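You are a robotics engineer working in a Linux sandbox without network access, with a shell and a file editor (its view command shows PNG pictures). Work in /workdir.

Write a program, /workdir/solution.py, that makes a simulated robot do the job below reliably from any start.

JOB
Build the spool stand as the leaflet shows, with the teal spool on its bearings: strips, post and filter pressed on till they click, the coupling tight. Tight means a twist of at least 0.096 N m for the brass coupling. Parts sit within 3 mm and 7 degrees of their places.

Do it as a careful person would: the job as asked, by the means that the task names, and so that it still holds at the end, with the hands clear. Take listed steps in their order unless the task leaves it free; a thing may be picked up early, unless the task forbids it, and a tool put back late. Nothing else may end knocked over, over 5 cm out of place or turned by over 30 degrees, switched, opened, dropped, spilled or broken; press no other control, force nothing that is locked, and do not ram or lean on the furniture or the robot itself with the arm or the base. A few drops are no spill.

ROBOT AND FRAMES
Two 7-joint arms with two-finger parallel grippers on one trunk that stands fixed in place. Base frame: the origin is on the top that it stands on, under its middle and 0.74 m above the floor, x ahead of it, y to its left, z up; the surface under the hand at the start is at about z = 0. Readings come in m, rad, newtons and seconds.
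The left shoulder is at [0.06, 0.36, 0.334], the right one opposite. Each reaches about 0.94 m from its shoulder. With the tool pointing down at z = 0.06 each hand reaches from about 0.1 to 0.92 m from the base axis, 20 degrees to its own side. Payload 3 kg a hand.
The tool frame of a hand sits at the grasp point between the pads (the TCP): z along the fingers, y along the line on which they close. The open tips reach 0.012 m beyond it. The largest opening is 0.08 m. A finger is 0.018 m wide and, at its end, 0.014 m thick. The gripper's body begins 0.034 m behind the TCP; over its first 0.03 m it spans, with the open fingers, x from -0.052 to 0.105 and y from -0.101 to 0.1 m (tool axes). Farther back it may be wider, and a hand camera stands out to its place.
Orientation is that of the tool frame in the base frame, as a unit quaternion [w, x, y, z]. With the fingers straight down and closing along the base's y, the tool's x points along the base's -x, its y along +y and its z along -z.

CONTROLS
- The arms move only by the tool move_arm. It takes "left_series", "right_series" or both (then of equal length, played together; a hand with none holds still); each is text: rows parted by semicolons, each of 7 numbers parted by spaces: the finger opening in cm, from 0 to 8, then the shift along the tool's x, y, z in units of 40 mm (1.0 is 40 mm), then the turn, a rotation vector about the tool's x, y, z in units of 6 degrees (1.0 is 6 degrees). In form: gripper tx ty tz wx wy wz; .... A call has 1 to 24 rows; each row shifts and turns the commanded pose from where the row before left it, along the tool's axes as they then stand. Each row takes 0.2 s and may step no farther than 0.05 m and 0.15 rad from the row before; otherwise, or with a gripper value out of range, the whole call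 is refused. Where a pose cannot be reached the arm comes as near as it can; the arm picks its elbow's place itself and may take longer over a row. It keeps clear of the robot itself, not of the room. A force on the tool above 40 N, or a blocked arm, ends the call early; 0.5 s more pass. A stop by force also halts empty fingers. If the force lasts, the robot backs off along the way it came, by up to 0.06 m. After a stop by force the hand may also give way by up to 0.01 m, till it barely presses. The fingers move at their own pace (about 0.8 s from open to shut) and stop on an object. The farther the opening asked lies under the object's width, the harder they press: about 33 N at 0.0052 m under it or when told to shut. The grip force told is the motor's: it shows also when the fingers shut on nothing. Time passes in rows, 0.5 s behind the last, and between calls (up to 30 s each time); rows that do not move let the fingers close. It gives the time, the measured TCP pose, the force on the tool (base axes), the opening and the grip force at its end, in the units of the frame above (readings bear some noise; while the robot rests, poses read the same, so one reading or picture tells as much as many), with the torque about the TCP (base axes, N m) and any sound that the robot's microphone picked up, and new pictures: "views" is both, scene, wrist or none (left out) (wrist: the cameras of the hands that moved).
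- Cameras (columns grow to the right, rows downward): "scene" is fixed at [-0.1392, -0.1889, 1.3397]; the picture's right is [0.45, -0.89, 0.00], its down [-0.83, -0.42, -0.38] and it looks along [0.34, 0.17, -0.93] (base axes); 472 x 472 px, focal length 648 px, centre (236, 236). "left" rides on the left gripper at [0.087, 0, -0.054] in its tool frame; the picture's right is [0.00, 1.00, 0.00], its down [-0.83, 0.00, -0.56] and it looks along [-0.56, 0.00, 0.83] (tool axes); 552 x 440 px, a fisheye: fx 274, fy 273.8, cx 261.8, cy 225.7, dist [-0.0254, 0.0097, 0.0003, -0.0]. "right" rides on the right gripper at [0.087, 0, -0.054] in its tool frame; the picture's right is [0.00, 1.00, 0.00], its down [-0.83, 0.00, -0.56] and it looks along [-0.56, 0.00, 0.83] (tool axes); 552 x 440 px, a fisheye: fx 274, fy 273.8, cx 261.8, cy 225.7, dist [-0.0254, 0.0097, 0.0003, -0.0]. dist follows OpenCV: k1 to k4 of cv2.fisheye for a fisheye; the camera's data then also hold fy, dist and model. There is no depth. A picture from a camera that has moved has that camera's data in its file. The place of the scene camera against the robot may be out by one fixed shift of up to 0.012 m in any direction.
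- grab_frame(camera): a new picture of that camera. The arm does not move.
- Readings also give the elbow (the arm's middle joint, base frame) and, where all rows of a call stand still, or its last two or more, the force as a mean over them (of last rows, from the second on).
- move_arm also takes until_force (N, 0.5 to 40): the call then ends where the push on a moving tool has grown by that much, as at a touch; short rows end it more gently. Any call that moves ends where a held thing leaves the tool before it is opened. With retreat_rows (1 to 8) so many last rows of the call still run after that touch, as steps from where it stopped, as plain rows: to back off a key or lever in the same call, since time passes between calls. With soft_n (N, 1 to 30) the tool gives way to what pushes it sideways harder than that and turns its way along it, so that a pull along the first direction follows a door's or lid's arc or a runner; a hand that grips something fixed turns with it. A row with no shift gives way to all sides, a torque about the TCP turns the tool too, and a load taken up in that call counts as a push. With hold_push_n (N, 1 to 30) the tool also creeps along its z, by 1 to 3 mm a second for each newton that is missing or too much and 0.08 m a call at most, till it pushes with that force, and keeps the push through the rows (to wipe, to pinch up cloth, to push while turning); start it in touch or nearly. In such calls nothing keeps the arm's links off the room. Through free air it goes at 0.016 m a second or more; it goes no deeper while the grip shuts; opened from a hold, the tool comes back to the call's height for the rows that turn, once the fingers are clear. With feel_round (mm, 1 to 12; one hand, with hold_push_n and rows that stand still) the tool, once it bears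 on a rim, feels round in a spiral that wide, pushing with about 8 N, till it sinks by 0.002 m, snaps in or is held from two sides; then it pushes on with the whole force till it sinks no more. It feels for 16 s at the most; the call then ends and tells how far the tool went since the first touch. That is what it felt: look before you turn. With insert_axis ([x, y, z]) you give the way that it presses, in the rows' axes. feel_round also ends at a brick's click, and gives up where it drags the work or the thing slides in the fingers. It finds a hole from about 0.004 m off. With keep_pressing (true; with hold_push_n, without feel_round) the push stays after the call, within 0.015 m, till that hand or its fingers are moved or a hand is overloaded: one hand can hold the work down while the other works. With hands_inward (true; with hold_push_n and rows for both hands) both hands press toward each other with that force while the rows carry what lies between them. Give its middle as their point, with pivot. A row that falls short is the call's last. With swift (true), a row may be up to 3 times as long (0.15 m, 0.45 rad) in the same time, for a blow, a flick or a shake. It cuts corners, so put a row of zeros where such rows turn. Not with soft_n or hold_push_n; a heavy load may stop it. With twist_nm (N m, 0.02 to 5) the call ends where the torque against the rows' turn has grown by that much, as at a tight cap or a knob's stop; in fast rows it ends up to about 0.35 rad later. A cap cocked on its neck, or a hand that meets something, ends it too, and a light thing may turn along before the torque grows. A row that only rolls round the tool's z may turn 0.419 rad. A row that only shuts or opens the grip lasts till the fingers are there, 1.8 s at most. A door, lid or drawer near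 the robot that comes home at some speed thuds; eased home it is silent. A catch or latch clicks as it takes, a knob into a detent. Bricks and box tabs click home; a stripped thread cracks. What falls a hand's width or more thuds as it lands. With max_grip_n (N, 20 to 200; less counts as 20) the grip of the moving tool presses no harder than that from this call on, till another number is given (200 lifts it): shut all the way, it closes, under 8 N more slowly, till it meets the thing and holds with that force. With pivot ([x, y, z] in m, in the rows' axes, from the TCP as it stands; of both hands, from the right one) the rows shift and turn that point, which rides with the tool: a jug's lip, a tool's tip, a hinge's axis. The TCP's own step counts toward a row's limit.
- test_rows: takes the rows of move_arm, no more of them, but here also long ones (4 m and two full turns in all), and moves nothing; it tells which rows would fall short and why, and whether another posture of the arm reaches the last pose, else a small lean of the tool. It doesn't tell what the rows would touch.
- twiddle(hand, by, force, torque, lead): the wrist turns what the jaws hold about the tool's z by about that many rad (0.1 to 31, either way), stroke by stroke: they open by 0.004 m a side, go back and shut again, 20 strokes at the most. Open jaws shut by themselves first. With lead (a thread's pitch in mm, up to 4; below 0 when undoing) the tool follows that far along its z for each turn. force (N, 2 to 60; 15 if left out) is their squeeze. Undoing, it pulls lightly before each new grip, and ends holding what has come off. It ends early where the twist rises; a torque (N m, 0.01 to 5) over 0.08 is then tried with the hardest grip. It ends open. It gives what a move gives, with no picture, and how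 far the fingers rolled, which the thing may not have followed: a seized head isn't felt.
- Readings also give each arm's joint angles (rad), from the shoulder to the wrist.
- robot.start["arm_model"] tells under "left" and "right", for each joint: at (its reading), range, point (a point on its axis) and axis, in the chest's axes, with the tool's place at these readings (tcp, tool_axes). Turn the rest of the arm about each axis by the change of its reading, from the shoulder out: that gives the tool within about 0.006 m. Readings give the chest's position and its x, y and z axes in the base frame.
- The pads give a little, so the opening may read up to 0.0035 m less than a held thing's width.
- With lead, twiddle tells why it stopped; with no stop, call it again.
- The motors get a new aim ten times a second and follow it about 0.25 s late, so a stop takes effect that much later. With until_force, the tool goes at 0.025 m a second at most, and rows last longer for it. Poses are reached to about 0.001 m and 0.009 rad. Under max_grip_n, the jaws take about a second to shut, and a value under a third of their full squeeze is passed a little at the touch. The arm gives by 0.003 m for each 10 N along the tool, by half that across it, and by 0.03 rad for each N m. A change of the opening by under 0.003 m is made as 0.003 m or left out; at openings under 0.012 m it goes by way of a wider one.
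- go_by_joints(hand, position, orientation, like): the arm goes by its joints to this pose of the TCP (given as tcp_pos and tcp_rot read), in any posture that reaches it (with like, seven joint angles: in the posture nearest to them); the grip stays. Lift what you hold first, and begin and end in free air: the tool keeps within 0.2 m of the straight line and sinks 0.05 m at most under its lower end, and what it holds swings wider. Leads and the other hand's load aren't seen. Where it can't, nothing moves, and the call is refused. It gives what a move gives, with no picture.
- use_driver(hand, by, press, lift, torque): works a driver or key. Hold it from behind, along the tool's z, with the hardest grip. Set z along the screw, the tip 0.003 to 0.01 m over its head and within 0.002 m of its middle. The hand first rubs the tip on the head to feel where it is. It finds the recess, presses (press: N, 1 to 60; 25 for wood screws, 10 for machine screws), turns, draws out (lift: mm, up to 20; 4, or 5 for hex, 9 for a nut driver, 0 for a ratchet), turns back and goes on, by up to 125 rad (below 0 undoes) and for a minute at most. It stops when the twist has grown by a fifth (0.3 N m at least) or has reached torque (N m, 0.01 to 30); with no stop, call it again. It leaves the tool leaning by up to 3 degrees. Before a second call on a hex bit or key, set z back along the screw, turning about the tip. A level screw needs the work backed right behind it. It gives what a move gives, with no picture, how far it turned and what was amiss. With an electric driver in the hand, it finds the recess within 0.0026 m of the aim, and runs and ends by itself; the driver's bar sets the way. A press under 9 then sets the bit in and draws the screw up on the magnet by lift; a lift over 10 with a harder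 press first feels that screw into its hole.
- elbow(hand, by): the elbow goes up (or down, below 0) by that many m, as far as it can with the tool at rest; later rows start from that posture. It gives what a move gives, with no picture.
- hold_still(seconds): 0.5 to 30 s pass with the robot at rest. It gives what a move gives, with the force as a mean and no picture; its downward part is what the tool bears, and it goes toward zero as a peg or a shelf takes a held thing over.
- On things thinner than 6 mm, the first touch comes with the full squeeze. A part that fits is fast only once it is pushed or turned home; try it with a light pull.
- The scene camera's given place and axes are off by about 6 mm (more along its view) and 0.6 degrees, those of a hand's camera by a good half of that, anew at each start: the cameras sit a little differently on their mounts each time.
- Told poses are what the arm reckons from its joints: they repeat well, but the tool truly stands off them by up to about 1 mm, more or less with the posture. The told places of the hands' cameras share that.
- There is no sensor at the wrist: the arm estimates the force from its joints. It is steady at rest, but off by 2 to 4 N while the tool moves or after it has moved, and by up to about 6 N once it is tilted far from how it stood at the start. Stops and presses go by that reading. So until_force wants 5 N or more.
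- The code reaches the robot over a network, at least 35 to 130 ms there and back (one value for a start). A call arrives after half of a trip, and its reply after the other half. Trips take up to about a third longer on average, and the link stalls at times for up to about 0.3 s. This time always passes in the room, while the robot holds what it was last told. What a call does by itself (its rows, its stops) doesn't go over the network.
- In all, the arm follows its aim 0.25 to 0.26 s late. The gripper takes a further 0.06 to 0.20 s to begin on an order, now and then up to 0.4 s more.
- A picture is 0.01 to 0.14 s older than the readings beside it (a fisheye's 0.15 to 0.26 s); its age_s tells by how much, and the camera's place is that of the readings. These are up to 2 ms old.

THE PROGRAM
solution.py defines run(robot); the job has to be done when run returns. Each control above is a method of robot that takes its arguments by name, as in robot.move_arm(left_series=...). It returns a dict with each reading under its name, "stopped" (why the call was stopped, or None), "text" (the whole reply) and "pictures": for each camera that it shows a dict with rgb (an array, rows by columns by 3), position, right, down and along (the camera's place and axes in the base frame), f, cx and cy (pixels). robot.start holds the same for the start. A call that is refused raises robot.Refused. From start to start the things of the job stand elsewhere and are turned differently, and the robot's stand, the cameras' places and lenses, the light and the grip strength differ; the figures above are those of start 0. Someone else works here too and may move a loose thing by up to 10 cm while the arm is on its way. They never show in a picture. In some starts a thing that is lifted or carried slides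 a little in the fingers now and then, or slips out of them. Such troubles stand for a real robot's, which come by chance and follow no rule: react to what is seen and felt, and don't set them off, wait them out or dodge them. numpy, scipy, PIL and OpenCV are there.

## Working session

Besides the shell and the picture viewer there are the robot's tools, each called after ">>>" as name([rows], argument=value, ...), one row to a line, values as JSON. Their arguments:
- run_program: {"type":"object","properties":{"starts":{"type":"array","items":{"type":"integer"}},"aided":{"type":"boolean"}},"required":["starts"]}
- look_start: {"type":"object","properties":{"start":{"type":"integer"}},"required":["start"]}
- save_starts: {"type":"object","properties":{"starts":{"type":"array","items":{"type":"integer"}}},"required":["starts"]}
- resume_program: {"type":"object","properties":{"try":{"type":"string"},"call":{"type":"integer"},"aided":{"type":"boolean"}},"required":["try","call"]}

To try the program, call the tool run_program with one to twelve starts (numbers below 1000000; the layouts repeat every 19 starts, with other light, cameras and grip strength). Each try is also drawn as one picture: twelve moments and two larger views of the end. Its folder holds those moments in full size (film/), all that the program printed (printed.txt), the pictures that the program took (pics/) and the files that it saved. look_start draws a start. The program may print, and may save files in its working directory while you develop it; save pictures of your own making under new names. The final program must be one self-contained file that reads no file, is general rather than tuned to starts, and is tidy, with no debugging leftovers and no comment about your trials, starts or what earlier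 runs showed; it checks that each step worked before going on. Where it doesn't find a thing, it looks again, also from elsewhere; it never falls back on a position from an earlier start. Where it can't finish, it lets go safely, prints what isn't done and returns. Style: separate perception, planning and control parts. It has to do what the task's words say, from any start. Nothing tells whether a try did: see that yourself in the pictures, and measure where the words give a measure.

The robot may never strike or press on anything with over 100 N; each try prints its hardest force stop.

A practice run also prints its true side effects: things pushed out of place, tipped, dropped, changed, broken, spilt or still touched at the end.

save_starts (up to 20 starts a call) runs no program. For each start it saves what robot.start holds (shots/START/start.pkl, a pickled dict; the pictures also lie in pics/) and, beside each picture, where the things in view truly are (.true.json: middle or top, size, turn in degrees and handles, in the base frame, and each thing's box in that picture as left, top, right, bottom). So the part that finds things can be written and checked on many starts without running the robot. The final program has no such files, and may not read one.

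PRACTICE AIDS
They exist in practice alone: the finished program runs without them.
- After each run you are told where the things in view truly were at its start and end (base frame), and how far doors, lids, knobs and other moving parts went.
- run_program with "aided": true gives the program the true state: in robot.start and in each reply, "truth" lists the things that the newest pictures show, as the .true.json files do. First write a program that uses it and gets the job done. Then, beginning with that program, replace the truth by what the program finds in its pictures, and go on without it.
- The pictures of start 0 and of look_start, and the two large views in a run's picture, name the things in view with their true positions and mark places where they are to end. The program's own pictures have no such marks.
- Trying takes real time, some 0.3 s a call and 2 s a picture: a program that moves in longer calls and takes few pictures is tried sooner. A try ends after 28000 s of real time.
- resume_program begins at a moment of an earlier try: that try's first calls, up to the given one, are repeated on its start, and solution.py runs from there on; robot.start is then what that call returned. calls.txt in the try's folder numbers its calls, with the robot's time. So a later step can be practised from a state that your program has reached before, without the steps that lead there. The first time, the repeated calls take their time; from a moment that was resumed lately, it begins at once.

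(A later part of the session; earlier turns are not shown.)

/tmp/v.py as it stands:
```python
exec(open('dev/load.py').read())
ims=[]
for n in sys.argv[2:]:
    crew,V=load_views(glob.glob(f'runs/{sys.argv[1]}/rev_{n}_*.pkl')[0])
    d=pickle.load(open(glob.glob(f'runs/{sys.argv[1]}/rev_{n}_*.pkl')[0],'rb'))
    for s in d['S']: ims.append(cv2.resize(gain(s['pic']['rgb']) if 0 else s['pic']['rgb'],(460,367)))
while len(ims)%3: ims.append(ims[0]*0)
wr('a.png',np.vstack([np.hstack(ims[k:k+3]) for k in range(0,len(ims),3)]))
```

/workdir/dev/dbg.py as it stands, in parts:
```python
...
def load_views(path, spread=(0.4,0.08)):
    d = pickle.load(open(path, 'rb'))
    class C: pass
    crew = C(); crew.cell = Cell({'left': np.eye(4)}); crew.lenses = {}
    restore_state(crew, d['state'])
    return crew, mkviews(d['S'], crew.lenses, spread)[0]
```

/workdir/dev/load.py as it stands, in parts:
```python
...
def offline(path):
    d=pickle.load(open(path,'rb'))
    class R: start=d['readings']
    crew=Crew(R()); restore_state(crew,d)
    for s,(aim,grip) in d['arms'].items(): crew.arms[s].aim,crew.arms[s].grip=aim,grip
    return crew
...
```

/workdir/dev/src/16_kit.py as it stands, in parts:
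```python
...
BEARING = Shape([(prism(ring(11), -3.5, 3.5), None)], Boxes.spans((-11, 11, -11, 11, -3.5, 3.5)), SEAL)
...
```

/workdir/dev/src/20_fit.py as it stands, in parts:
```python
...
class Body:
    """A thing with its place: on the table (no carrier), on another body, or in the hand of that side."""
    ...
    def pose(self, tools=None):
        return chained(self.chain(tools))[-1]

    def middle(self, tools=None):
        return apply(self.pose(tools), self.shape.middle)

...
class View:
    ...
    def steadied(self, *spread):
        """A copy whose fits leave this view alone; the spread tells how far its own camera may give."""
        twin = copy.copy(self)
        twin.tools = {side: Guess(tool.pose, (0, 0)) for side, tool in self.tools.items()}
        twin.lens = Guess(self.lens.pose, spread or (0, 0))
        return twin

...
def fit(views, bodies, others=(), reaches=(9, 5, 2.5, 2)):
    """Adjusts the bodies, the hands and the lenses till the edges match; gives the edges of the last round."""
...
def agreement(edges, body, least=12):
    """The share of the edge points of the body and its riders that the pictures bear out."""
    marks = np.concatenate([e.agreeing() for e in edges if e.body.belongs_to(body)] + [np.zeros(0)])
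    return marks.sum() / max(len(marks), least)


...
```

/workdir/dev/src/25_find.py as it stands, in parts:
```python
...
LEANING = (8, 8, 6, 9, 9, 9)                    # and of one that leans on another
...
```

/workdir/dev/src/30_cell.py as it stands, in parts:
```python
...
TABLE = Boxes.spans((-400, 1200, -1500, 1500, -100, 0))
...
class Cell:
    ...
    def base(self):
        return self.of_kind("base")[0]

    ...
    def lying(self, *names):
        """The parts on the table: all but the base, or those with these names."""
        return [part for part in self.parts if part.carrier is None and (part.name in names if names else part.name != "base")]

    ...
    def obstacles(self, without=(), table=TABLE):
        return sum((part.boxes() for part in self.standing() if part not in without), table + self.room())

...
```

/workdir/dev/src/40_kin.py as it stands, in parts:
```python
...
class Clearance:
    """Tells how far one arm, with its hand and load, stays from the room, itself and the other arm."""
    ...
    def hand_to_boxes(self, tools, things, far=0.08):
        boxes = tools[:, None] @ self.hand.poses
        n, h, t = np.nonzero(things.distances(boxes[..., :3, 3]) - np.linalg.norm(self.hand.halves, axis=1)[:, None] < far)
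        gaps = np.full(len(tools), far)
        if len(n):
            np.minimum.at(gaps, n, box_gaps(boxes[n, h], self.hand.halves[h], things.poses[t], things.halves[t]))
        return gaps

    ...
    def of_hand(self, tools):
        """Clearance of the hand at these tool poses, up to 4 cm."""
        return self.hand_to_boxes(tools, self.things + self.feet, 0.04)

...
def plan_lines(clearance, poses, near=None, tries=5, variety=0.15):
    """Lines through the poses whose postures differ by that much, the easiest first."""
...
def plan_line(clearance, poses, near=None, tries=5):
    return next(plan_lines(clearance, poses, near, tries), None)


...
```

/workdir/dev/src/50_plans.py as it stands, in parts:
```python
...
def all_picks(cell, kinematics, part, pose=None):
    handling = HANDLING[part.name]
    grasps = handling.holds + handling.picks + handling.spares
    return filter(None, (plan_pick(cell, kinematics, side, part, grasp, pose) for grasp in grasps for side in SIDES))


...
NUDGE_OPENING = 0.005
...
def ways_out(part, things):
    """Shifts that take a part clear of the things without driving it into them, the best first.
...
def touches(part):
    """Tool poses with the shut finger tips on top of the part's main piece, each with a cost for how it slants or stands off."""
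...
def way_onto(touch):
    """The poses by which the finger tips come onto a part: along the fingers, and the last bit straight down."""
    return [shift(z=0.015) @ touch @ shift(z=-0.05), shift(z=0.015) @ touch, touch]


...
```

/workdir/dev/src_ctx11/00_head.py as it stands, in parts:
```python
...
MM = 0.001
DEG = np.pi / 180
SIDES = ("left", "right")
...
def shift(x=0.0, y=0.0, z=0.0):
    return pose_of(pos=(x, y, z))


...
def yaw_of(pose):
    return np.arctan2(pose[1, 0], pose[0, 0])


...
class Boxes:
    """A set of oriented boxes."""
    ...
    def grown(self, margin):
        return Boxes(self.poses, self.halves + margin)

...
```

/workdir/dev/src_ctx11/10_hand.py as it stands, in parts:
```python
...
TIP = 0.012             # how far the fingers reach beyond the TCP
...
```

```bash
cd /workdir && cat dev/src/40_kin.py
```

```text
# ======================================================================================
# Planning: the arms' kinematics, clearances and paths
# ======================================================================================

# Modified Denavit-Hartenberg rows (a, d, alpha) from the shoulder out, and the tool's length.
LINKS = [(0, 0, 0), (0, 0, -np.pi / 2), (0, 0.316, np.pi / 2), (0.0825, 0, np.pi / 2),
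         (-0.0825, 0.384, -np.pi / 2), (0, 0, np.pi / 2), (0.088, 0, np.pi / 2)]
TOOL_LENGTH = 0.207
JOINT_ZERO = np.array([0, 0, 0, 0, 0, np.pi, np.pi])

# Balls that cover the right arm's links: (link, x, y, z, radius). The left arm is its mirror image.
LINK_BALLS = np.array([
    (0, 0, -0.07, 0, 0.06), (1, 0, 0, 0.07, 0.06), (1, 0, -0.09, 0.02, 0.06), (1, 0, -0.17, 0, 0.06),
    (2, 0, 0, -0.08, 0.06), (2, 0.04, 0.04, -0.02, 0.06), (2, 0.0825, 0.06, 0, 0.055),
    (3, 0, 0, 0.06, 0.055), (3, -0.05, 0.05, 0.03, 0.06), (3, -0.0825, 0.10, 0, 0.06),
    (4, 0, 0, -0.22, 0.06), (4, 0, 0.05, -0.17, 0.05), (4, 0, 0.08, -0.12, 0.04), (4, 0, 0.085, -0.06, 0.042),
    (4, 0, 0.08, 0, 0.055), (4, 0, 0.035, 0, 0.05), (5, 0, 0, 0, 0.05), (5, 0.045, 0, 0, 0.05),
    (5, 0.088, 0.045, 0, 0.052), (5, 0.088, -0.01, 0, 0.05), (6, 0, 0, 0.075, 0.047),
    (6, 0.045, 0.02, 0.08, 0.028), (6, 0.045, -0.02, 0.08, 0.028)])
WRIST_BALLS = LINK_BALLS[:, 0] >= 5

# The fixed column under a shoulder, and the room above it that the upper arm needs even when it makes way.
ARM_FOOT = Boxes.spans((-155, 10, -97, 97, 0, 25), (-155, 72, -48, 48, 0, 150), (-130, 48, -72, 72, 0, 150), (0, 87, -14, 14, 0, 150),
                       (-58, 58, -58, 58, 140, 280))
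UPPER_ARM = Boxes.spans((-70, 70, -120, 120, 260, 400), (-70, 50, -60, 60, 400, 700))

ARM_MARGIN = 0.015      # the least room between an arm and a thing
ELBOW_ROOM = 0.025      # and between the two arms
LEVERS = np.array([0.6, 0.6, 0.5, 0.5, 0.25, 0.25, 0.12])       # about how far the hand goes for a radian of each joint


class Kinematics:
    """Forward and inverse kinematics of one arm."""

    def __init__(self, side, start):
        model = start["arm_model"][side]
        mirror = np.sign(model["axis"][0][2])
        self.signs = np.array([mirror, 1, mirror, -1, mirror, -1, mirror])
        self.ball_places = LINK_BALLS[:, 1:4] * np.where(LINK_BALLS[:, :1] % 2, (1, 1, mirror), (1, mirror, 1))
        self.shoulder = np.add(start["chest position"], model["point"][0])
        self.low, self.high = np.array(model["range"]).T
        self.whim, self.taste = 0.0, np.zeros(7)        # a random share of the strain, which makes plans come out differently
        self.shunned = []                               # tool poses at which the task at hand has failed

    @staticmethod
    def link(index, angles):
        a, d, alpha = LINKS[index]
        c, s, ca, sa = np.cos(angles), np.sin(angles), np.cos(alpha), np.sin(alpha)
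        out = np.zeros((len(angles), 4, 4))
        out[:, 0, 0], out[:, 0, 1] = c, -s
        out[:, 1, 0], out[:, 1, 1], out[:, 2, 0], out[:, 2, 1] = s * ca, c * ca, s * sa, c * sa
        out[:, 1, 2], out[:, 2, 2], out[:, :, 3] = -sa, ca, (a, -d * sa, d * ca, 1)
        return out

    def frames(self, joints):
        """For each posture, the frames of the seven links and of the tool."""
        angles = np.atleast_2d(joints) * self.signs + JOINT_ZERO
        frame, out = shift(*self.shoulder), []
        for index in range(7):
            frame = frame @ self.link(index, angles[:, index])
            out.append(frame)
        return np.stack(out + [frame @ shift(z=TOOL_LENGTH)], 1)

    def tool(self, joints):
        return self.frames(joints)[0, 7]

    def keeps_in(self, space, joints):
        """For each posture, whether the TCP lies between the two corners of the space."""
        places = self.frames(joints)[:, 7, :3, 3]
        return ((places > space[0]) & (places < space[1])).all(1)

    def balls(self, frames):
        links = frames[:, LINK_BALLS[:, 0].astype(int)]
        return np.einsum("nbij,bj->nbi", links[..., :3, :3], self.ball_places) + links[..., :3, 3]

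    def slack(self, joints):
        """How far the nearest joint is from its limit."""
        return np.minimum(joints - self.low, self.high - joints).min(-1)

    def strain(self, joints):
        """How awkward postures are: joints near their limits, the elbow low or stretched, the wrist twisted."""
        room = np.minimum(joints - self.low, self.high - joints)
        room[..., 3] += 0.15
        return ((np.maximum(0.45 - room, 0) ** 2).sum(-1) * 12 + 0.6 * joints[..., 2] ** 2 + 0.12 * joints[..., 4] ** 2
                + 0.08 * joints[..., 0] ** 2 + 6 * np.maximum(1.0 - joints[..., 3], 0) ** 2 + self.whim * np.sin(joints @ self.taste) ** 2)

    def aversion(self, tool):
        return sum(4 * np.exp(-np.sum(np.divide(apart(tool, other), (0.1, 0.4)) ** 2)) for other in self.shunned)

    def postures(self, pose, slack=0.06):
        """Postures that reach the pose, over the last joint's range, the easiest first."""
        last = np.arange(self.low[6], self.high[6], 0.04) * self.signs[6] + np.pi
        wrist = pose @ shift(z=-TOOL_LENGTH) @ np.linalg.inv(self.link(6, last))
        back = np.einsum("ni,nij->nj", self.shoulder - wrist[:, :3, 3], wrist[:, :3, :3])
        upper, fore = complex(-LINKS[3][0], -LINKS[2][1]), complex(LINKS[4][0], LINKS[4][1])
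        cosine = (abs(upper) ** 2 + abs(fore) ** 2 - (back ** 2).sum(1)) / (2 * abs(upper) * abs(fore))
        elbow = np.angle(upper) - np.angle(fore) + np.arccos(np.clip(cosine, -1, 1))
        span = upper * np.exp(-1j * elbow) - fore
        sine = back[:, 2] / (span.real + 1e-12)
        keep = (np.abs(cosine) < 1) & (np.abs(sine) < 1)
        last, wrist, back, elbow, span, sine = (v[keep] for v in (last, wrist, back, elbow, span, sine))
        found = []
        for roll in (np.arcsin(sine), np.pi - np.arcsin(sine)):
            bend = np.arctan2(span.imag, span.real * np.cos(roll)) - np.arctan2(back[:, 1], back[:, 0])
            outer = self.link(3, elbow) @ self.link(4, roll) @ self.link(5, bend)
            r = wrist[:, :3, :3] @ outer[:, :3, :3].transpose(0, 2, 1)
            for s in (1, -1):
                found.append(np.stack([np.arctan2(s * r[:, 1, 2], s * r[:, 0, 2]),
                                       s * np.arccos(np.clip(r[:, 2, 2], -1, 1)),
                                       np.arctan2(s * r[:, 2, 1], -s * r[:, 2, 0]), elbow, roll, bend, last], 1))
        middle = (self.low + self.high) / 2
        joints = ((np.concatenate(found) - JOINT_ZERO) * self.signs - middle + np.pi) % (2 * np.pi) - np.pi + middle
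        joints = joints[self.slack(joints) > slack]
        return joints[np.argsort(self.strain(joints))]

    def follow(self, joints, poses, agility=0.065):
        """The postures with which the arm follows the poses by the least joint motion; None at a limit or near a singularity."""
        out = []
        for pose in poses:
            for _ in range(6):
                frames = self.frames(joints)[0]
                error = np.r_[pose[:3, 3] - frames[7, :3, 3], rotvec(pose[:3, :3] @ frames[7, :3, :3].T)]
                axes = frames[:7, :3, 2] * self.signs[:, None]
                jacobian = np.vstack([np.cross(axes, frames[7, :3, 3] - frames[:7, :3, 3]).T, axes.T])
                if np.abs(error).max() < 3e-4:
                    break
                joints = joints + jacobian.T @ np.linalg.solve(jacobian @ jacobian.T + 1e-4 * np.eye(6), error)
            else:
                return None
            if self.slack(joints) < 0.02 or np.linalg.svd(jacobian, compute_uv=False)[-1] < agility:
                return None
            out.append(joints)
        return np.array(out)


class Clearance:
    """Tells how far one arm, with its hand and load, stays from the room, itself and the other arm."""

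    def __init__(self, kinematics, opening, things, load=Boxes(), air=AIR):
        """things: the boxes to avoid; load: boxes in the tool frame; air: the space in which paths keep the TCP."""
        self.kinematics, self.things = kinematics, things + (ARM_FOOT + UPPER_ARM).moved(shift(*kinematics.shoulder[:2] * (1, -1)))
        self.hand = PALM.grown(3 * MM) + finger_boxes(opening) + load
        self.foot, self.air = ARM_FOOT.moved(shift(*kinematics.shoulder[:2])), air
        self.feet = (self.foot + self.foot.moved(shift(y=-2 * kinematics.shoulder[1]))).grown(ARM_MARGIN)
        self.far_hand, self.far_balls, self.hands_meet = Boxes(), np.zeros((0, 4)), False

    def beside(self, other, joints, hands_meet=False):
        """The same, while the other arm stands in those postures."""
        both, frames = copy.copy(self), other.kinematics.frames(joints)
        both.far_hand = sum((other.hand.moved(tool) for tool in frames[:, 7]), Boxes())
        both.far_balls = np.vstack([np.c_[balls, LINK_BALLS[:, 4]] for balls in other.kinematics.balls(frames)])
        both.hands_meet = hands_meet
        return both

    def among(self, things):
        """The same among other things."""
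        twin = copy.copy(self)
        twin.things = things
        return twin

    def hand_to_boxes(self, tools, things, far=0.08):
        boxes = tools[:, None] @ self.hand.poses
        n, h, t = np.nonzero(things.distances(boxes[..., :3, 3]) - np.linalg.norm(self.hand.halves, axis=1)[:, None] < far)
        gaps = np.full(len(tools), far)
        if len(n):
            np.minimum.at(gaps, n, box_gaps(boxes[n, h], self.hand.halves[h], things.poses[t], things.halves[t]))
        return gaps

    def hand_to_balls(self, tools, centres, radii):
        local = (centres - tools[:, None, :3, 3]) @ tools[:, :3, :3]
        return (self.hand.distances(local).min(-1) - radii).min(-1)

    def of_hand(self, tools):
        """Clearance of the hand at these tool poses, up to 4 cm."""
        return self.hand_to_boxes(tools, self.things + self.feet, 0.04)

    def of_arm(self, joints):
        """Clearance of the links in these postures; that of the arm from itself counts fourfold, as it is known well."""
        frames = self.kinematics.frames(joints)
        balls, radii = self.kinematics.balls(frames), LINK_BALLS[:, 4] + ARM_MARGIN
        pairs = np.linalg.norm(balls[:, WRIST_BALLS, None] - balls[:, None, :4], axis=-1)
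        return np.min([((self.things.near(balls, 0.15) + TABLE).distances(balls[:, 2:]).min(-1) - radii[2:]).min(-1),
                       (self.foot.distances(balls[:, 12:]).min(-1) - radii[12:]).min(-1),
                       4 * (self.hand_to_balls(frames[:, 7], balls[:, :12], LINK_BALLS[:12, 4]) - 5 * MM),
                       4 * (pairs - LINK_BALLS[WRIST_BALLS, 4, None] - LINK_BALLS[:4, 4]).min((1, 2))], 0)

    def from_other_arm(self, joints):
        """In these postures, the room that is left to the other arm and its hand beyond the least."""
        frames = self.kinematics.frames(joints)
        if not len(self.far_balls):
            return np.full(len(frames), np.inf)
        balls, tools, (centres, radii) = self.kinematics.balls(frames), frames[:, 7], (self.far_balls[:, :3], self.far_balls[:, 3])
        gaps = [(np.linalg.norm(balls[:, :, None] - centres, axis=-1) - LINK_BALLS[:, 4:] - radii).min((1, 2)) - ELBOW_ROOM,
                (self.far_hand.distances(balls).min(-1) - LINK_BALLS[:, 4]).min(-1) - ARM_MARGIN,
                self.hand_to_balls(tools, centres[None], radii) - ARM_MARGIN]
        return np.min(gaps if self.hands_meet else gaps + [self.hand_to_boxes(tools, self.far_hand) - 0.01], 0)

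    def of(self, joints):
        """For each posture, the clearance from the room and that from the other arm."""
        alone = np.minimum(self.of_arm(joints), self.of_hand(self.kinematics.frames(joints)[:, 7]))
        return np.c_[alone, self.from_other_arm(joints)]


def waiting_postures(kinematics, rng):
    """Easy postures with the hand in the air on the arm's own side."""
    postures = []
    for farthest in [(0.62, 0.2, 0.6), (0.5, 0, 0.3)] * 600:
        place = rng.uniform((0.2, -0.3, 0.17), farthest) * (1, np.sign(kinematics.shoulder[1]), 1)
        tool = shift(*place + (0, kinematics.shoulder[1], 0)) @ turn(z=rng.uniform(-2, 2)) @ DOWN @ turn(y=rng.uniform(0, 0.5))
        postures += list(kinematics.postures(tool, 0.3)[:1])
    return np.array(postures)


class Line:
    """The postures with which an arm runs straight through some tool poses, and how awkward they are."""

    def __init__(self, clearance, postures, cost):
        self.clearance, self.postures, self.cost = clearance, postures, cost
        self.first, self.last = postures[0], postures[-1]

    def last_balls(self):
        return self.clearance.kinematics.balls(self.clearance.kinematics.frames(self.last))[0]


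def plan_lines(clearance, poses, near=None, tries=5, variety=0.15):
    """Lines through the poses whose postures differ by that much, the easiest first."""
    def links_gaps(postures):
        return np.minimum(clearance.of_arm(postures), clearance.from_other_arm(postures))

    kinematics = clearance.kinematics
    ends = kinematics.postures(poses[-1])
    if not len(ends) or clearance.of_hand(np.array(poses)).min() < 0 or not len(kinematics.postures(poses[0])):
        return
    way = [poses[0]] + [p for a, b in zip(poses, poses[1:]) for p in between(a, b, 0.015, 0.12)]
    if clearance.of_hand(np.array(way)).min() < 0:
        return
    ends = ends[::1 + len(ends) // 60]
    gaps = links_gaps(ends)
    costs = kinematics.strain(ends) + 40 * np.maximum(0.02 - gaps, 0) + kinematics.aversion(poses[0])
    if near is not None:
        costs = costs + 0.25 * np.linalg.norm(ends - near, axis=1)
    tried = []
    for index in np.argsort(costs):
        if len(tried) < tries and gaps[index] > 0 and all(np.abs(ends[index] - q).max() > variety for q in tried):
            tried.append(ends[index])
            back = kinematics.follow(ends[index], way[::-1])
            if back is not None and links_gaps(back).min() > 0 and kinematics.slack(back).min() > 0.05:
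                cramped = 100 * max(0.02 - clearance.of(back[-1]).min(), 0)
                yield Line(clearance, back[::-1], costs[index] + 0.3 * kinematics.strain(back[-1]) + cramped)


def plan_line(clearance, poses, near=None, tries=5):
    return next(plan_lines(clearance, poses, near, tries), None)


def plan_together(lines, helping):
    """Of lines for one arm and lines for the other, the easiest two that leave each other room: (cost, line, line) or None."""
    def samples(line):
        return line.postures[np.linspace(0, len(line.postures) - 1, 4).astype(int)]

    if not lines or not helping:
        return None
    own, other = (np.array([line.last_balls() for line in group]) for group in (lines, helping))
    gaps = np.linalg.norm(own[:, None, :, None] - other[None, :, None], axis=-1) - LINK_BALLS[:, 4:] - LINK_BALLS[:, 4]
    gaps = gaps.min((2, 3)) - ELBOW_ROOM
    costs = np.add.outer([line.cost for line in lines], [line.cost for line in helping]) + 40 * np.maximum(0.03 - gaps, 0)
    for a, b in zip(*np.unravel_index(np.argsort(costs, None), costs.shape)):
        far = [helping[b].first, helping[b].last]
        if gaps[a, b] > 0 and lines[a].clearance.beside(helping[b].clearance, far).from_other_arm(samples(lines[a])).min() > 0:
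            return costs[a, b], lines[a], helping[b]
    return None


def plan_run(clearance, posture, way, wanted=0.01):
    """The postures along the free part of a straight run from this posture; way is a shift in the base frame."""
    kinematics, run = clearance.kinematics, [posture]
    start = kinematics.tool(posture)
    least = np.minimum(clearance.of(posture) - 1 * MM, wanted)
    for tool in between(start, shift(*way) @ start, 0.02, 1):
        onward = kinematics.follow(run[-1], [tool])
        if onward is None or kinematics.slack(onward[0]) < 0.1 or (clearance.of(onward) < least).any():
            break
        run.append(onward[0])
    return run


def plan_escape(clearance, posture, rng, wanted):
    """This posture and, if it is in close quarters, small steps from it each of which gains room."""
    def room(postures):
        gaps = np.minimum(clearance.of(postures), wanted)
        return gaps.min(1) + 0.05 * gaps.sum(1)

    way, heading = [posture], 0
    while len(way) < 16 and clearance.of(way[-1]).min() < wanted:
        steps = heading + rng.normal(size=(60, 7)) * 0.005 / LEVERS
        steps = way[-1] + steps * (0.03 / (np.abs(steps) @ LEVERS))[:, None]
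        rooms = np.where(clearance.kinematics.slack(steps) > 0.05, room(steps), -np.inf)
        if rooms.max() < room(way[-1]) + 0.2 * MM:
            break
        way.append(steps[np.argmax(rooms)])
        heading = (way[-1] - way[-2]) / 2
    return way


def plan_path(clearance, start, goal, rng, attempts=300, wanted=0.025):
    """Postures between which straight joint moves lead from start to goal, without the start; None if none are found.

    Two trees grow from the ends till they meet. Near an end that is in close quarters, less room is asked for.
    """
    def stride(a, b):
        """The farthest posture on the way from a to b up to which that is free."""
        way = np.linspace(a, b, 2 + int(np.abs(b - a) @ LEVERS / 0.025))
        for first in range(1, len(way), 8):
            steps = way[first:first + 8]
            needed = np.minimum((end_gaps + 0.04 * (np.abs(steps[:, None] - ends) @ LEVERS)[..., None]).min(1), wanted)
            blocked = (clearance.of(steps) < needed).any(1) | ~kinematics.keeps_in(air, steps)
            if blocked.any():
                return way[first + np.argmax(blocked) - 1]
        return b

    def is_handy(posture):
        return kinematics.keeps_in(air, posture)[0] and kinematics.tool(posture)[2, 2] < 0

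    def grow(branches, aim):
        nearest = branches[np.argmin(np.abs([branch[-1] - aim for branch in branches]) @ LEVERS)]
        reached = stride(nearest[-1], aim)
        branches += [nearest + [reached]] * bool((reached != nearest[-1]).any())
        return nearest + [reached]

    def shortened(path):
        out = path[:1]
        while len(path) > 1:
            path = path[next(i for i in range(len(path) - 1, 0, -1) if i == 1 or stride(path[0], path[i]) is path[i]):]
            out.append(path[0])
        return out

    kinematics = clearance.kinematics
    trees, paths = [[plan_escape(clearance, end, rng, wanted + 0.01)] for end in (start, goal)], []
    ends = np.array(trees[0][0] + trees[1][0])
    end_gaps, places = np.minimum(clearance.of(ends), wanted) - 2 * MM, kinematics.frames(ends)[:, 7, :3, 3]
    air = np.minimum(clearance.air[0], places.min(0) - 0.02), np.maximum(clearance.air[1], places.max(0) + 0.02)
    if stride(start, goal) is goal:
        return [goal]
    for attempt in range(attempts):
        tree, other = trees[attempt % 2], trees[1 - attempt % 2]
        branch = tree[rng.integers(len(tree)) if rng.random() < 0.6 else 0]
        if attempt % 4 < 2:
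            heading = unit(rng.normal(size=3) + (0, np.sign(kinematics.shoulder[1]), 0.7))
            run = plan_run(clearance, branch[-1], heading * rng.uniform(0.1, 0.3), wanted)[1:]
            one = branch + list(itertools.takewhile(is_handy, run))
            tree += [one] * (len(one) > len(branch))
        else:
            aim = branch[-1] + rng.random() * (other[0][-1] - branch[-1]) + rng.normal(size=7) * rng.uniform(0.1, 0.6)
            aim = np.clip(aim, kinematics.low + 0.12, kinematics.high - 0.12)
            one = grow(tree, aim) if is_handy(aim) else branch
        two = one[-1] is not branch[-1] and grow(other, one[-1])
        if two and two[-1] is one[-1]:
            paths.append(shortened((one + two[-2::-1])[::-1 if attempt % 2 else 1]))
        if len(paths) == 4 or paths and attempt > 60:
            break
    lengths = [np.linalg.norm(np.diff(path, axis=0) * LEVERS, axis=1).sum() + 0.1 * len(path) for path in paths]
    return paths[np.argmin(lengths)][1:] if paths else None


def along(path, spacing=0.12):
    """Postures all along a path."""
    return [q for a, b in zip(path, path[1:]) for q in np.linspace(a, b, 2 + int(np.abs(b - a) @ LEVERS / spacing))[1:]]


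CRUISING = 0.19         # the height at which the hands cross the table


class Route:
    """Moves of the two arms, one after the other. Its methods give a route that goes on from this one, or None."""

    def __init__(self, clearances, joints, waiting_postures, rng):
        """clearances: of each arm as if the other were not there; joints: the postures in which they stand."""
        self.clearances, self.joints, self.waiting_postures, self.rng = clearances, joints, waiting_postures, rng
        self.moves = []         # (side, postures, whether the tool goes straight to the last of them)

    def tool(self, side):
        return self.clearances[side].kinematics.tool(self.joints[side])

    def clearance(self, side, postures=None):
        """The clearance of an arm with the other where the route leaves it, or else in these postures."""
        other = OTHER[side]
        return self.clearances[side].beside(self.clearances[other], self.joints[other] if postures is None else postures)

    def through(self, side, postures, straight=False):
        longer = copy.copy(self)
        longer.joints, longer.moves = {**self.joints, side: postures[-1]}, [*self.moves, (side, postures, straight)]
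        return longer

    def risen(self, side):
        """Lifts a hand that is low straight up, as far as that is free."""
        height = self.tool(side)[2, 3]
        run = plan_run(self.clearance(side), self.joints[side], (0, 0, CRUISING - height))[1:] if height < CRUISING - 0.03 else []
        return self.through(side, run, True) if run else self

    def retired(self, side, suits):
        """Takes an arm to an easy waiting posture that suits."""
        route = self.risen(side)
        clearance, joints, options = route.clearance(side), route.joints[side], self.waiting_postures[side]
        options = options[clearance.kinematics.keeps_in(clearance.air, options)]
        options = options[np.argsort(clearance.kinematics.strain(options) + np.linalg.norm(options - joints, axis=1))]
        for posture in itertools.islice((option for option in options if suits(option) and clearance.of(option).min() > 0.03), 5):
            path = plan_path(clearance, joints, posture, self.rng, 120)
            if path:
                return route.through(side, path)
        return None

    def out_of_the_way(self, side, postures, wanted):
        """Takes this arm away from where the other one is going to be in these postures."""
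        later, other = self.clearance(side, postures), self.clearances[OTHER[side]].kinematics
        crossed = (other.frames(postures)[:, 7, 1, 3] - self.tool(side)[1, 3]) * other.shoulder[1] < 0
        if later.from_other_arm(self.joints[side])[0] > wanted and not crossed.any():
            return self
        return self.retired(side, lambda posture: later.from_other_arm(posture)[0] > wanted)

    def cleared_for(self, side, goal, then):
        """Has the other arm make way for this one to go to the goal and on; if they hem each other in, this one gives way first."""
        route, other = self, OTHER[side]
        for wanted in (0.05, 0.03, 0.012):
            path = plan_path(self.clearances[side], route.joints[side], goal, self.rng)
            cleared = path and route.out_of_the_way(other, [*along([route.joints[side], *path]), *then], wanted)
            if cleared or not path:
                return cleared
            route = route.out_of_the_way(side, [route.joints[other]], 0.065) or route
        return None

    def to(self, side, posture, run_in=None, then=(), make_way=True):
        """Brings an arm to a posture, with room to go on through the postures that follow.

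        The last stretch is straight: it comes from that shift away, or else from above.
        """
        goal = self.clearances[side].kinematics.tool(posture)
        run_in = (0, 0, max(CRUISING - goal[2, 3], 0)) if run_in is None else run_in
        route = self.risen(side) if np.linalg.norm((goal - self.tool(side))[:2, 3]) > 0.13 else self
        if make_way:
            route = route.cleared_for(side, plan_run(self.clearances[side], posture, run_in)[-1], [posture, *then[::-2]])
        clearance = route and route.clearance(side)
        if not route or clearance.from_other_arm(posture)[0] < -8 * MM:
            return None
        *run, before = plan_run(clearance, posture, run_in)
        for wanted in (0.025, 0.012):
            path = plan_path(clearance, route.joints[side], before, self.rng, wanted=wanted)
            if path:
                return route.through(side, path).through(side, run[::-1], True) if run else route.through(side, path)
        return None

    def gathered(self, *goals):
        """Brings both arms to postures near each other, if it can be done in the order given; a goal is (side, posture, run_in)."""
        for first, second in itertools.permutations(goals):
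            route = self.to(*first)
            route = route and route.to(*second, make_way=False)
            if route:
                return route
        return None
```

```bash
cd /workdir && export OMP_NUM_THREADS=1 OPENBLAS_NUM_THREADS=1; python3 /tmp/v.py 078_start36 0364 0574; cat > /tmp/t.py <<'E'
exec(open('dev/load.py').read())
crew=offline('runs/078_start36/ck_0591.pkl'); cell=crew.cell
for p in cell.parts: print(p.name,p.middle(),p.pose()[2,:3].round(2),round(yaw_of(p.pose())/DEG),p.carrier is None,p in cell.stands,p.spread is LEANING)
print(cell.open_air, cell.left_edge)
for p in cell.lying('bearing'):
    print(p.middle(),[(k.side,k.grasp.tilt,round(k.cost,1)) for k in all_picks(cell,crew.kinematics,p)])
E
python3 /tmp/t.py
```

```text
base [0.335 0.348 0.007] [-0.  0.  1.] 110 True False False
spool [0.386 0.109 0.084] [0. 1. 0.] -15 True True False
frame [0.35  0.38  0.027] [ 0.    1.   -0.04] -160 False False False
frame [0.368 0.334 0.027] [-0.  1.  0.] 20 False False False
strip [0.478 0.52  0.005] [-0.  0.  1.] 95 True False False
strip [0.421 0.513 0.005] [-0. -0.  1.] 86 True False False
post [0.531 0.687 0.01 ] [0. 1. 0.] -167 True False False
bearing [0.31  0.212 0.014] [-0.  0.  1.] 123 True True False
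bearing [0.392 0.398 0.038] [-0.    1.    0.04] 20 False True False
bearing [0.307 0.369 0.038] [-0.    1.    0.05] 20 False True False
filter [0.169 0.705 0.011] [0. 1. 0.] 15 True False False
coupling [0.176 0.302 0.009] [-0.  1.  0.] -46 True False False
bearing [0.332 0.216 0.017] [0.   1.   0.07] 146 True False True
[[0.16  0.169 0.   ]
 [0.509 0.848 0.3  ]] 0.9284762410442018
[0.31  0.212 0.014] []
[0.332 0.216 0.017] []
```

View /workdir/tmp/a.png

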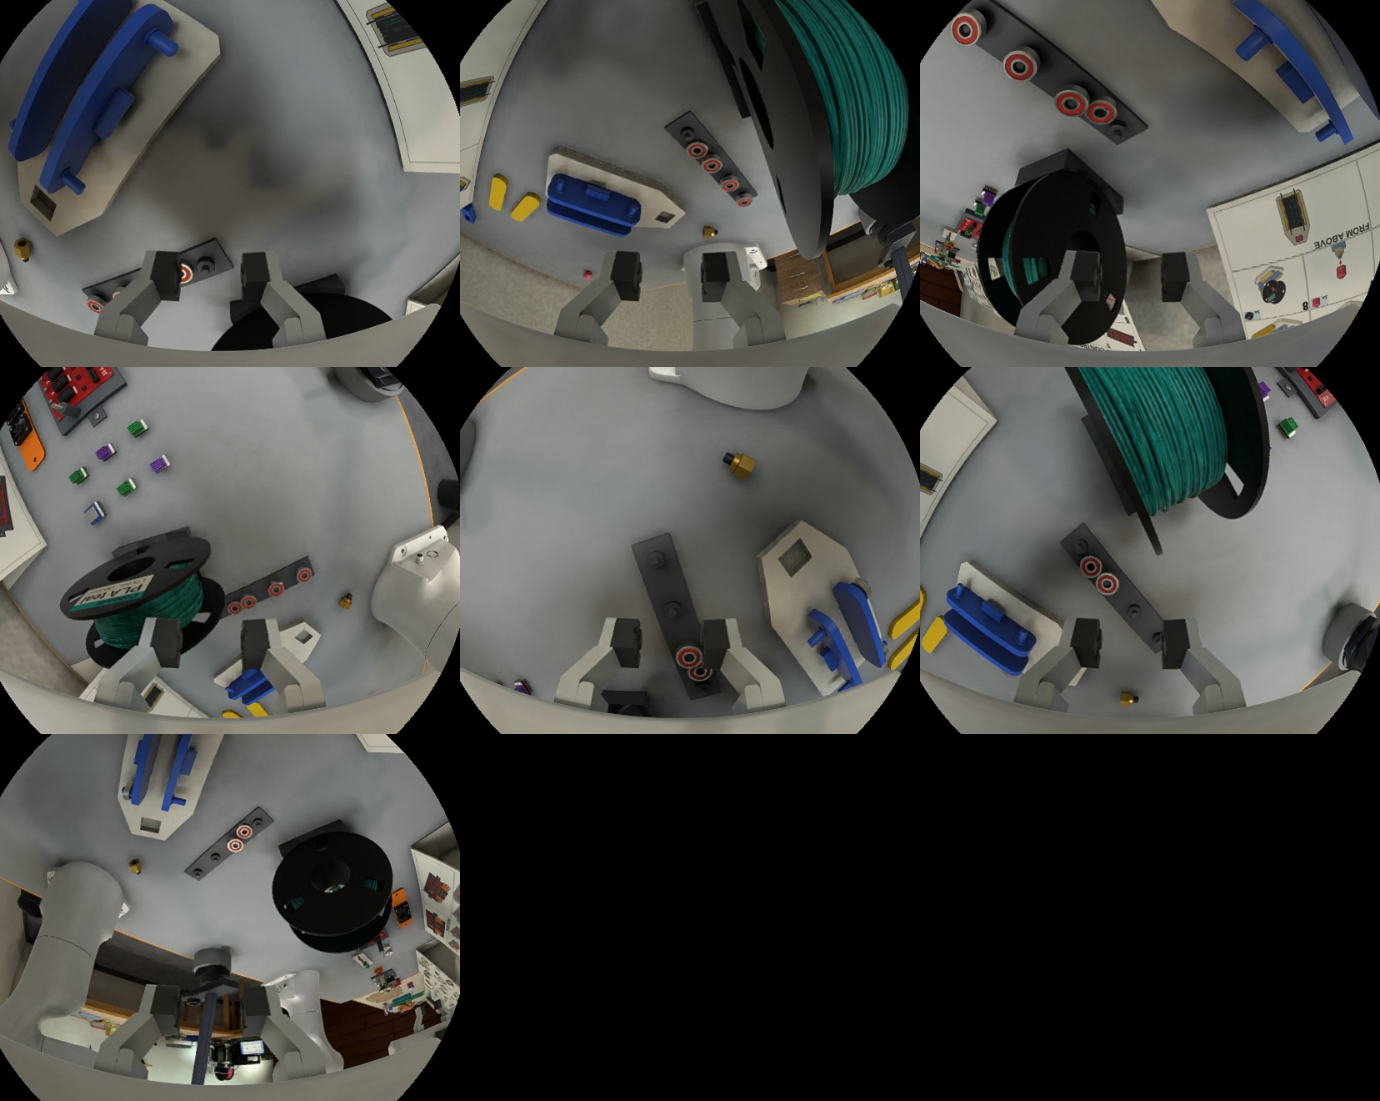

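```bash
cd /workdir && export OMP_NUM_THREADS=1 OPENBLAS_NUM_THREADS=1; cat dev/dbg.py | sed -n 1,200p | grep -n "def " ; cat dev/t_stray.py | head -30; ls runs/078_start36/ck_00*; cat > /tmp/t.py <<'E'
exec(open('dev/load.py').read())
crew,V=load_views('runs/078_start36/rev_0574_left.pkl'); cell=crew.cell
V=[v.steadied(0.7,0.1) for v in V]
a=Body(BEARING,shift(0.310,0.212,0.0145),(3,3,3,0.1,0.1,0)); b=Body(BEARING,shift(0.332,0.216,0.0075),(3,3,3,0.1,0.1,0))
e=fit(V,[a,b],[p for p in cell.parts if p.name!='bearing'],(5,3,2)); print(a.middle()/MM,b.middle()/MM,agreement(e,a),agreement(e,b))
crew=offline('runs/078_start36/ck_0064.pkl'); cell=crew.cell
p=cell.lying('coupling')[0]; print(p.middle(), p.pose()[:3,2], cell.base.middle(), yaw_of(cell.base.pose())/DEG, crew.kinematics['left'].shoulder)
print([(k.side,k.grasp.tilt,round(k.cost,1)) for k in all_picks(cell,crew.kinematics,p)])
things = cell.obstacles([p], Boxes())
for side in SIDES:
    cl=Clearance(crew.kinematics[side], NUDGE_OPENING, things + TABLE); n=h=l=0
    for c,t in touches(p):
        n+=1; ok=cl.of_hand(np.array(way_onto(t))).min()>0; h+=ok
        if ok and plan_line(cl,way_onto(t),tries=2): l+=1
    print(side,n,h,l)
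print(ways_out(p, things + cl.feet.grown(0.03))[:6])
E
python3 /tmp/t.py; grep ">>\|TROUBLE" runs/071_start17/log.txt | grep -v "look_at\|back_off" | grep -i "base\|coupling\|nudge" | cut -c1-150
```

```text
1:def told_lens(pic, tool):
3:def draw(view, edges, zoom=2, box=None, pad=25):
19:def pp(T): return f"[{T[0,3]/MM:7.2f} {T[1,3]/MM:7.2f} {T[2,3]/MM:7.2f}] r{np.round(rotvec(T)/DEG,2)}"
20:def off(g): o=g.offset(); return f"{np.round(o[:3]/MM,2)}mm {np.round(o[3:]/DEG,2)}deg"
21:def mkviews(S, lens=None, spread=(0.4,0.08)):
24:def show(v): return np.clip(v.image*110,0,255).astype(np.uint8)
25:def cell_of(i):
29:def set_air(c):
32:def all_grasps(p): h = HANDLING[p.name]; return h.holds + h.picks + h.spares + h.slides
33:def restore_state(crew, d):
54:def load_views(path, spread=(0.4,0.08)):
exec(open('dev/load.py').read())
import os
run=os.environ.get('RUN','074_start24'); kind=KINDS[os.environ.get('K','bearing')]
for n in sys.argv[1:]:
    crew,V=load_views(glob.glob(f'runs/{run}/rev_{int(n):04d}_*.pkl')[0]); cell=crew.cell; t=time.time()
    V=[v.steadied(0.7,0.1) for v in V]
    true=np.array((0.522,-0.144,0.012) if int(n)<660 else (0.509,-0.123,0.011) if int(n)<1195 else (0.494,-0.113,0.011))
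    vis=[round(float(np.linalg.norm(v.camera[:3,3]-true)),2) for v in V if v.shows(true[None]).all()]
    rests = kind.rests + [shift(z=BASE_TOP * MM) @ kind.resting(attitude) for attitude in kind.attitudes]
    A=find(kind,V,cell.standing(),rests); B=find(kind, V, cell.standing(), [kind.resting(turn(x=k * np.pi / 6)) for k in range(12)], leaning=True)
    f=lambda L:' '.join(f"{s:.2f}{'' if cell.may_lie(b) else '!'}{(b.middle()/MM).round().astype(int)}{b.pose()[:3,2].round(1)}" for s,b in L[:2] if s>0.1)
    print(n,vis,'|',f(A),'|',f(B),f'{time.time()-t:.0f}s',flush=True)
runs/078_start36/ck_0045.pkl
runs/078_start36/ck_0064.pkl
runs/078_start36/ck_0078.pkl
[309.761 212.433  14.425] [331.564 215.419   7.533] 0.935251798561151 0.8547008547008547
[0.175 0.301 0.009] [-0.719 -0.695 -0.   ] [0.334 0.348 0.007] 109.97813230194092 [0.06  0.36  0.334]
[]
left 1008 28 17
right 1008 28 22
[array([-0.  , -0.08,  0.  ]), array([ 0.046, -0.019,  0.   ]), array([ 0.019, -0.046,  0.   ]), array([-0.  , -0.05,  0.  ]), array([0.05, 0.  , 0.  ]), array([ 0.074, -0.031,  0.   ])]
[46] >> place_base
[46] >> slide base left tilt-20 c0.0 
[68] >> nudge coupling
[112] >> pick_up coupling left tilt-20 c5.2
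[131] >> lay coupling 
[991] >> do_step ('coupling',)
[991] >> pick_up coupling right tilt0 c1.1
[1012] >> lay coupling 
[1021] >> pick_up coupling left tilt-10 c1.5
[1041] >> hand_over coupling tilt0.0 [ 0.  0. 18.]
[1070] >> bring ('coupling',) right tilt0.0 c3.1
```

```bash
cd /workdir && export OMP_NUM_THREADS=1 OPENBLAS_NUM_THREADS=1; cat > /tmp/t.py <<'E'
exec(open('dev/load.py').read())
crew=offline('runs/078_start36/ck_0064.pkl'); cell=crew.cell; kinematics=crew.kinematics
part=cell.lying('coupling')[0]
things = cell.obstacles([part], Boxes())
clearances = {side: Clearance(kinematics[side], NUDGE_OPENING, things + TABLE) for side in SIDES}
reached = ((cost + line.cost, side, tool) for cost, tool in sorted(touches(part), key=lambda touch: touch[0]) for side in SIDES
           for line in itertools.islice(plan_lines(clearances[side], way_onto(tool), tries=2), 1))
options = sorted(itertools.islice(reached, 60), key=lambda option: option[0])
for c,s,t in options: print(round(c,1),s,t[:3,2].round(2),t[:3,1].round(2), round(clearances[s].of_hand(t[None])[0]/MM,1))
for way in ways_out(part, things + clearances["left"].feet.grown(0.03)):
    out=''
    for _, side, tool in options:
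        slipped_off = np.array([shift(*share * way - (tool[2, 3] - TIP) * Z) @ tool for share in (0.7, 0.85, 1)])
        free = clearances[side].hand_to_boxes(slipped_off, things).min() > 0
        line = plan_line(clearances[side], way_onto(tool) + [shift(*way) @ tool])
        out+='.slB'[(not free)*0+int(bool(free))+2*bool(line)]
    print(way[:2],out)
E
python3 /tmp/t.py; grep "^\[4[5-9]\]\|^\[5[0-9]\]\|^\[6[0-4]\]" runs/078_start36/log.txt | grep -v " fit " | cut -c1-150
```

```text
1.9 right [-0.77  0.   -0.64] [0. 1. 0.] 1.0
2.1 left [-0.77  0.   -0.64] [0. 1. 0.] 1.0
2.2 left [-0.74 -0.2  -0.64] [-0.26  0.97  0.  ] 1.8
2.6 right [-0.77  0.   -0.64] [0. 1. 0.] 1.0
2.7 right [-0.74  0.2  -0.64] [0.26 0.97 0.  ] 0.5
2.8 left [-0.74  0.2  -0.64] [0.26 0.97 0.  ] 0.5
2.8 right [-0.35  0.35 -0.87] [-0.71 -0.71  0.  ] 0.1
2.8 left [-0.77  0.   -0.64] [0. 1. 0.] 1.0
2.9 right [-0.77  0.   -0.64] [0. 1. 0.] 3.7
2.9 right [-0.5   0.   -0.87] [-0. -1.  0.] 3.8
2.9 right [-0.74  0.2  -0.64] [0.26 0.97 0.  ] 0.6
3.0 left [-0.74 -0.2  -0.64] [-0.26  0.97  0.  ] 1.4
3.0 left [-0.74  0.2  -0.64] [0.26 0.97 0.  ] 0.6
3.1 left [-0.77  0.   -0.64] [0. 1. 0.] 3.7
3.2 left [-0.74 -0.2  -0.64] [-0.26  0.97  0.  ] 2.6
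3.3 right [-0.5   0.   -0.87] [-0. -1.  0.] 5.0
3.3 right [-0.35  0.35 -0.87] [-0.71 -0.71  0.  ] 2.0
3.5 right [-0.43  0.25 -0.87] [-0.5  -0.87  0.  ] 2.2
3.6 right [-0.5   0.   -0.87] [-0. -1.  0.] 2.2
3.6 right [-0.77  0.   -0.64] [0. 1. 0.] 1.4
3.6 right [-0.66  0.38 -0.64] [0.5  0.87 0.  ] 1.1
3.6 left [-0.66  0.38 -0.64] [0.5  0.87 0.  ] 1.1
3.7 right [-0.74  0.2  -0.64] [0.26 0.97 0.  ] 1.4
3.7 right [-0.48  0.13 -0.87] [-0.26 -0.97  0.  ] 1.1
3.7 left [-0.74  0.2  -0.64] [0.26 0.97 0.  ] 1.4
3.8 left [-0.77  0.   -0.64] [0. 1. 0.] 1.4
3.9 left [-0.74 -0.2  -0.64] [-0.26  0.97  0.  ] 1.4
4.0 left [-0.66  0.38 -0.64] [0.5  0.87 0.  ] 1.0
4.0 right [-0.66  0.38 -0.64] [0.5  0.87 0.  ] 1.0
4.0 right [-0.5   0.   -0.87] [-0. -1.  0.] 2.2
4.0 left [-0.74 -0.2  -0.64] [-0.26  0.97  0.  ] 0.8
4.2 left [-0.38  0.66 -0.64] [0.87 0.5  0.  ] 1.0
4.3 right [-0.5   0.   -0.87] [-0. -1.  0.] 0.9
4.3 right [-0.38  0.66 -0.64] [0.87 0.5  0.  ] 1.0
4.7 right [-0.5   0.   -0.87] [-0. -1.  0.] 3.5
4.7 left [-0.66  0.38 -0.64] [0.5  0.87 0.  ] 1.4
4.7 right [-0.66  0.38 -0.64] [0.5  0.87 0.  ] 1.4
5.3 left [-0.38  0.66 -0.64] [0.87 0.5  0.  ] 2.0
5.4 right [-0.38  0.66 -0.64] [0.87 0.5  0.  ] 2.0
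[-0.   -0.08] lll.....ll.l.lll.lll...l.ll..ll.l.l....
[ 0.046 -0.019] lllllllll.lllll.l..l..l.lll...l........
[ 0.019 -0.046] llll..llll.l.lllllll...l.ll..ll.l.l....
[-0.   -0.05] llllllllllllllllllll..lllll..ll.l.l....
[0.05 0.  ] lllllllll.lllll.l..llll.lllllll....ll..
[ 0.074 -0.031] llll...ll..l.ll....l.....ll...l........
[ 0.035 -0.035] lllllllll.lllll.l.ll..l.lll..ll........
[ 0.028 -0.011] llllllllllllllllllll..lllll..ll.l.l....
[0.03 0.  ] lllllllllllllllllllllllllllll.l.l.lll..
[ 0.031 -0.074] .......................................
[ 0.057 -0.057] ..l........l..l...........l...l........
[ 0.021 -0.021] llllllllllllllllllll..lllll..ll.l.l....
[ 0.011 -0.028] llllllllllllllllllll..lllll..ll.l.l....
[-0.   -0.03] llllllllllllllllllll..lllll..ll.l.l....
[0.08 0.  ] llllll.ll.lllll....llll.lllll.l....ll..
[0.074 0.031] .ll.ll.l..lllll.l...lll.lllll.l....ll..
[45] enter post mid [0.531 0.687 0.01 ] up [0. 1. 0.] 
[45] enter bearing mid [0.311 0.212 0.015] up [-0.  0.  1.] 
[45] enter bearing mid [0.353 0.211 0.015] up [-0.  0.  1.] 
[45] enter bearing mid [0.269 0.214 0.015] up [-0.  0.  1.] 
[45] enter bearing mid [0.227 0.215 0.014] up [-0.  0.  1.] 
[45] enter filter mid [0.169 0.705 0.011] up [0. 1. 0.] 
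[45] enter coupling mid [0.175 0.301 0.009] up [-0.  1. -0.] 
[45] >> place_base
[45] CHECKPOINT 0045
[45] >> slide base left tilt-20 c0.0 
[46]   t=89.3 move l [348.6 364.5 520. ] F [0.  1.3 3.2] w56.0 g0 {'max_grip_n': 200}  
[47]   t=91.2 go_b r [562.9 125.4 273.5] F [ 0.4 -2.   0.7] w80.1 g0   
[48]   t=93.7 go_b r [ 572.6 -153.9  454.5] F [ 1.9  1.1 -0.1] w80.1 g0   
[49]   t=95.9 go_b l [416.8 355.9 349.9] F [-0.8  1.5  3.4] w56.0 g0   
[50]   t=98.2 go_b l [413.  368.6 189.5] F [-0.3  2.   1. ] w56.0 g0   
[51]   t=99.6 move l [413.4 369.5  93.1] F [0.7 0.6 2.1] w56.0 g0   
[52]   t=100.4 move l [413.2 369.5  93.3] F [0.6 0.6 2. ] w56.0 g0   
[54]    err base[-0.3 -0.4 -0.1]
[55]   t=102.8 move l [413.6 368.7  53.4] F [0.8 1.8 2.4] w56.0 g0   
[57]    err base[-0.4 -0.4  0.2]
[58]   t=105.8 move l [413.7 368.2  28.5] F [1.1 1.3 2. ] w56.0 g0 {'until_force': 10}  
[59]   t=107.7 move l [411.1 375.7  28.6] F [0.5 1.5 5.9] w55.7 g0   
[60]   t=108.7 move l [411.1 375.6  28.5] F [-0.1  1.5  6.8] w56.0 g0 {'max_grip_n': 200}  
[61]   t=110.1 move l [410.  375.4  42. ] F [-0.9 -1.8  2. ] w56.0 g0   
[62]   t=111.3 move l [410.3 375.5  91.9] F [-2.2 -0.3  2.6] w56.0 g0   
[64]    err base[-0.  -0.3  0.1]
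[64] >> nudge coupling
[64] TROUBLE no hand can get at the coupling @ nudge:2435
[64] >> back_off
[64] CHECKPOINT 0064
[64] >> review
[64] >> look_at 
```

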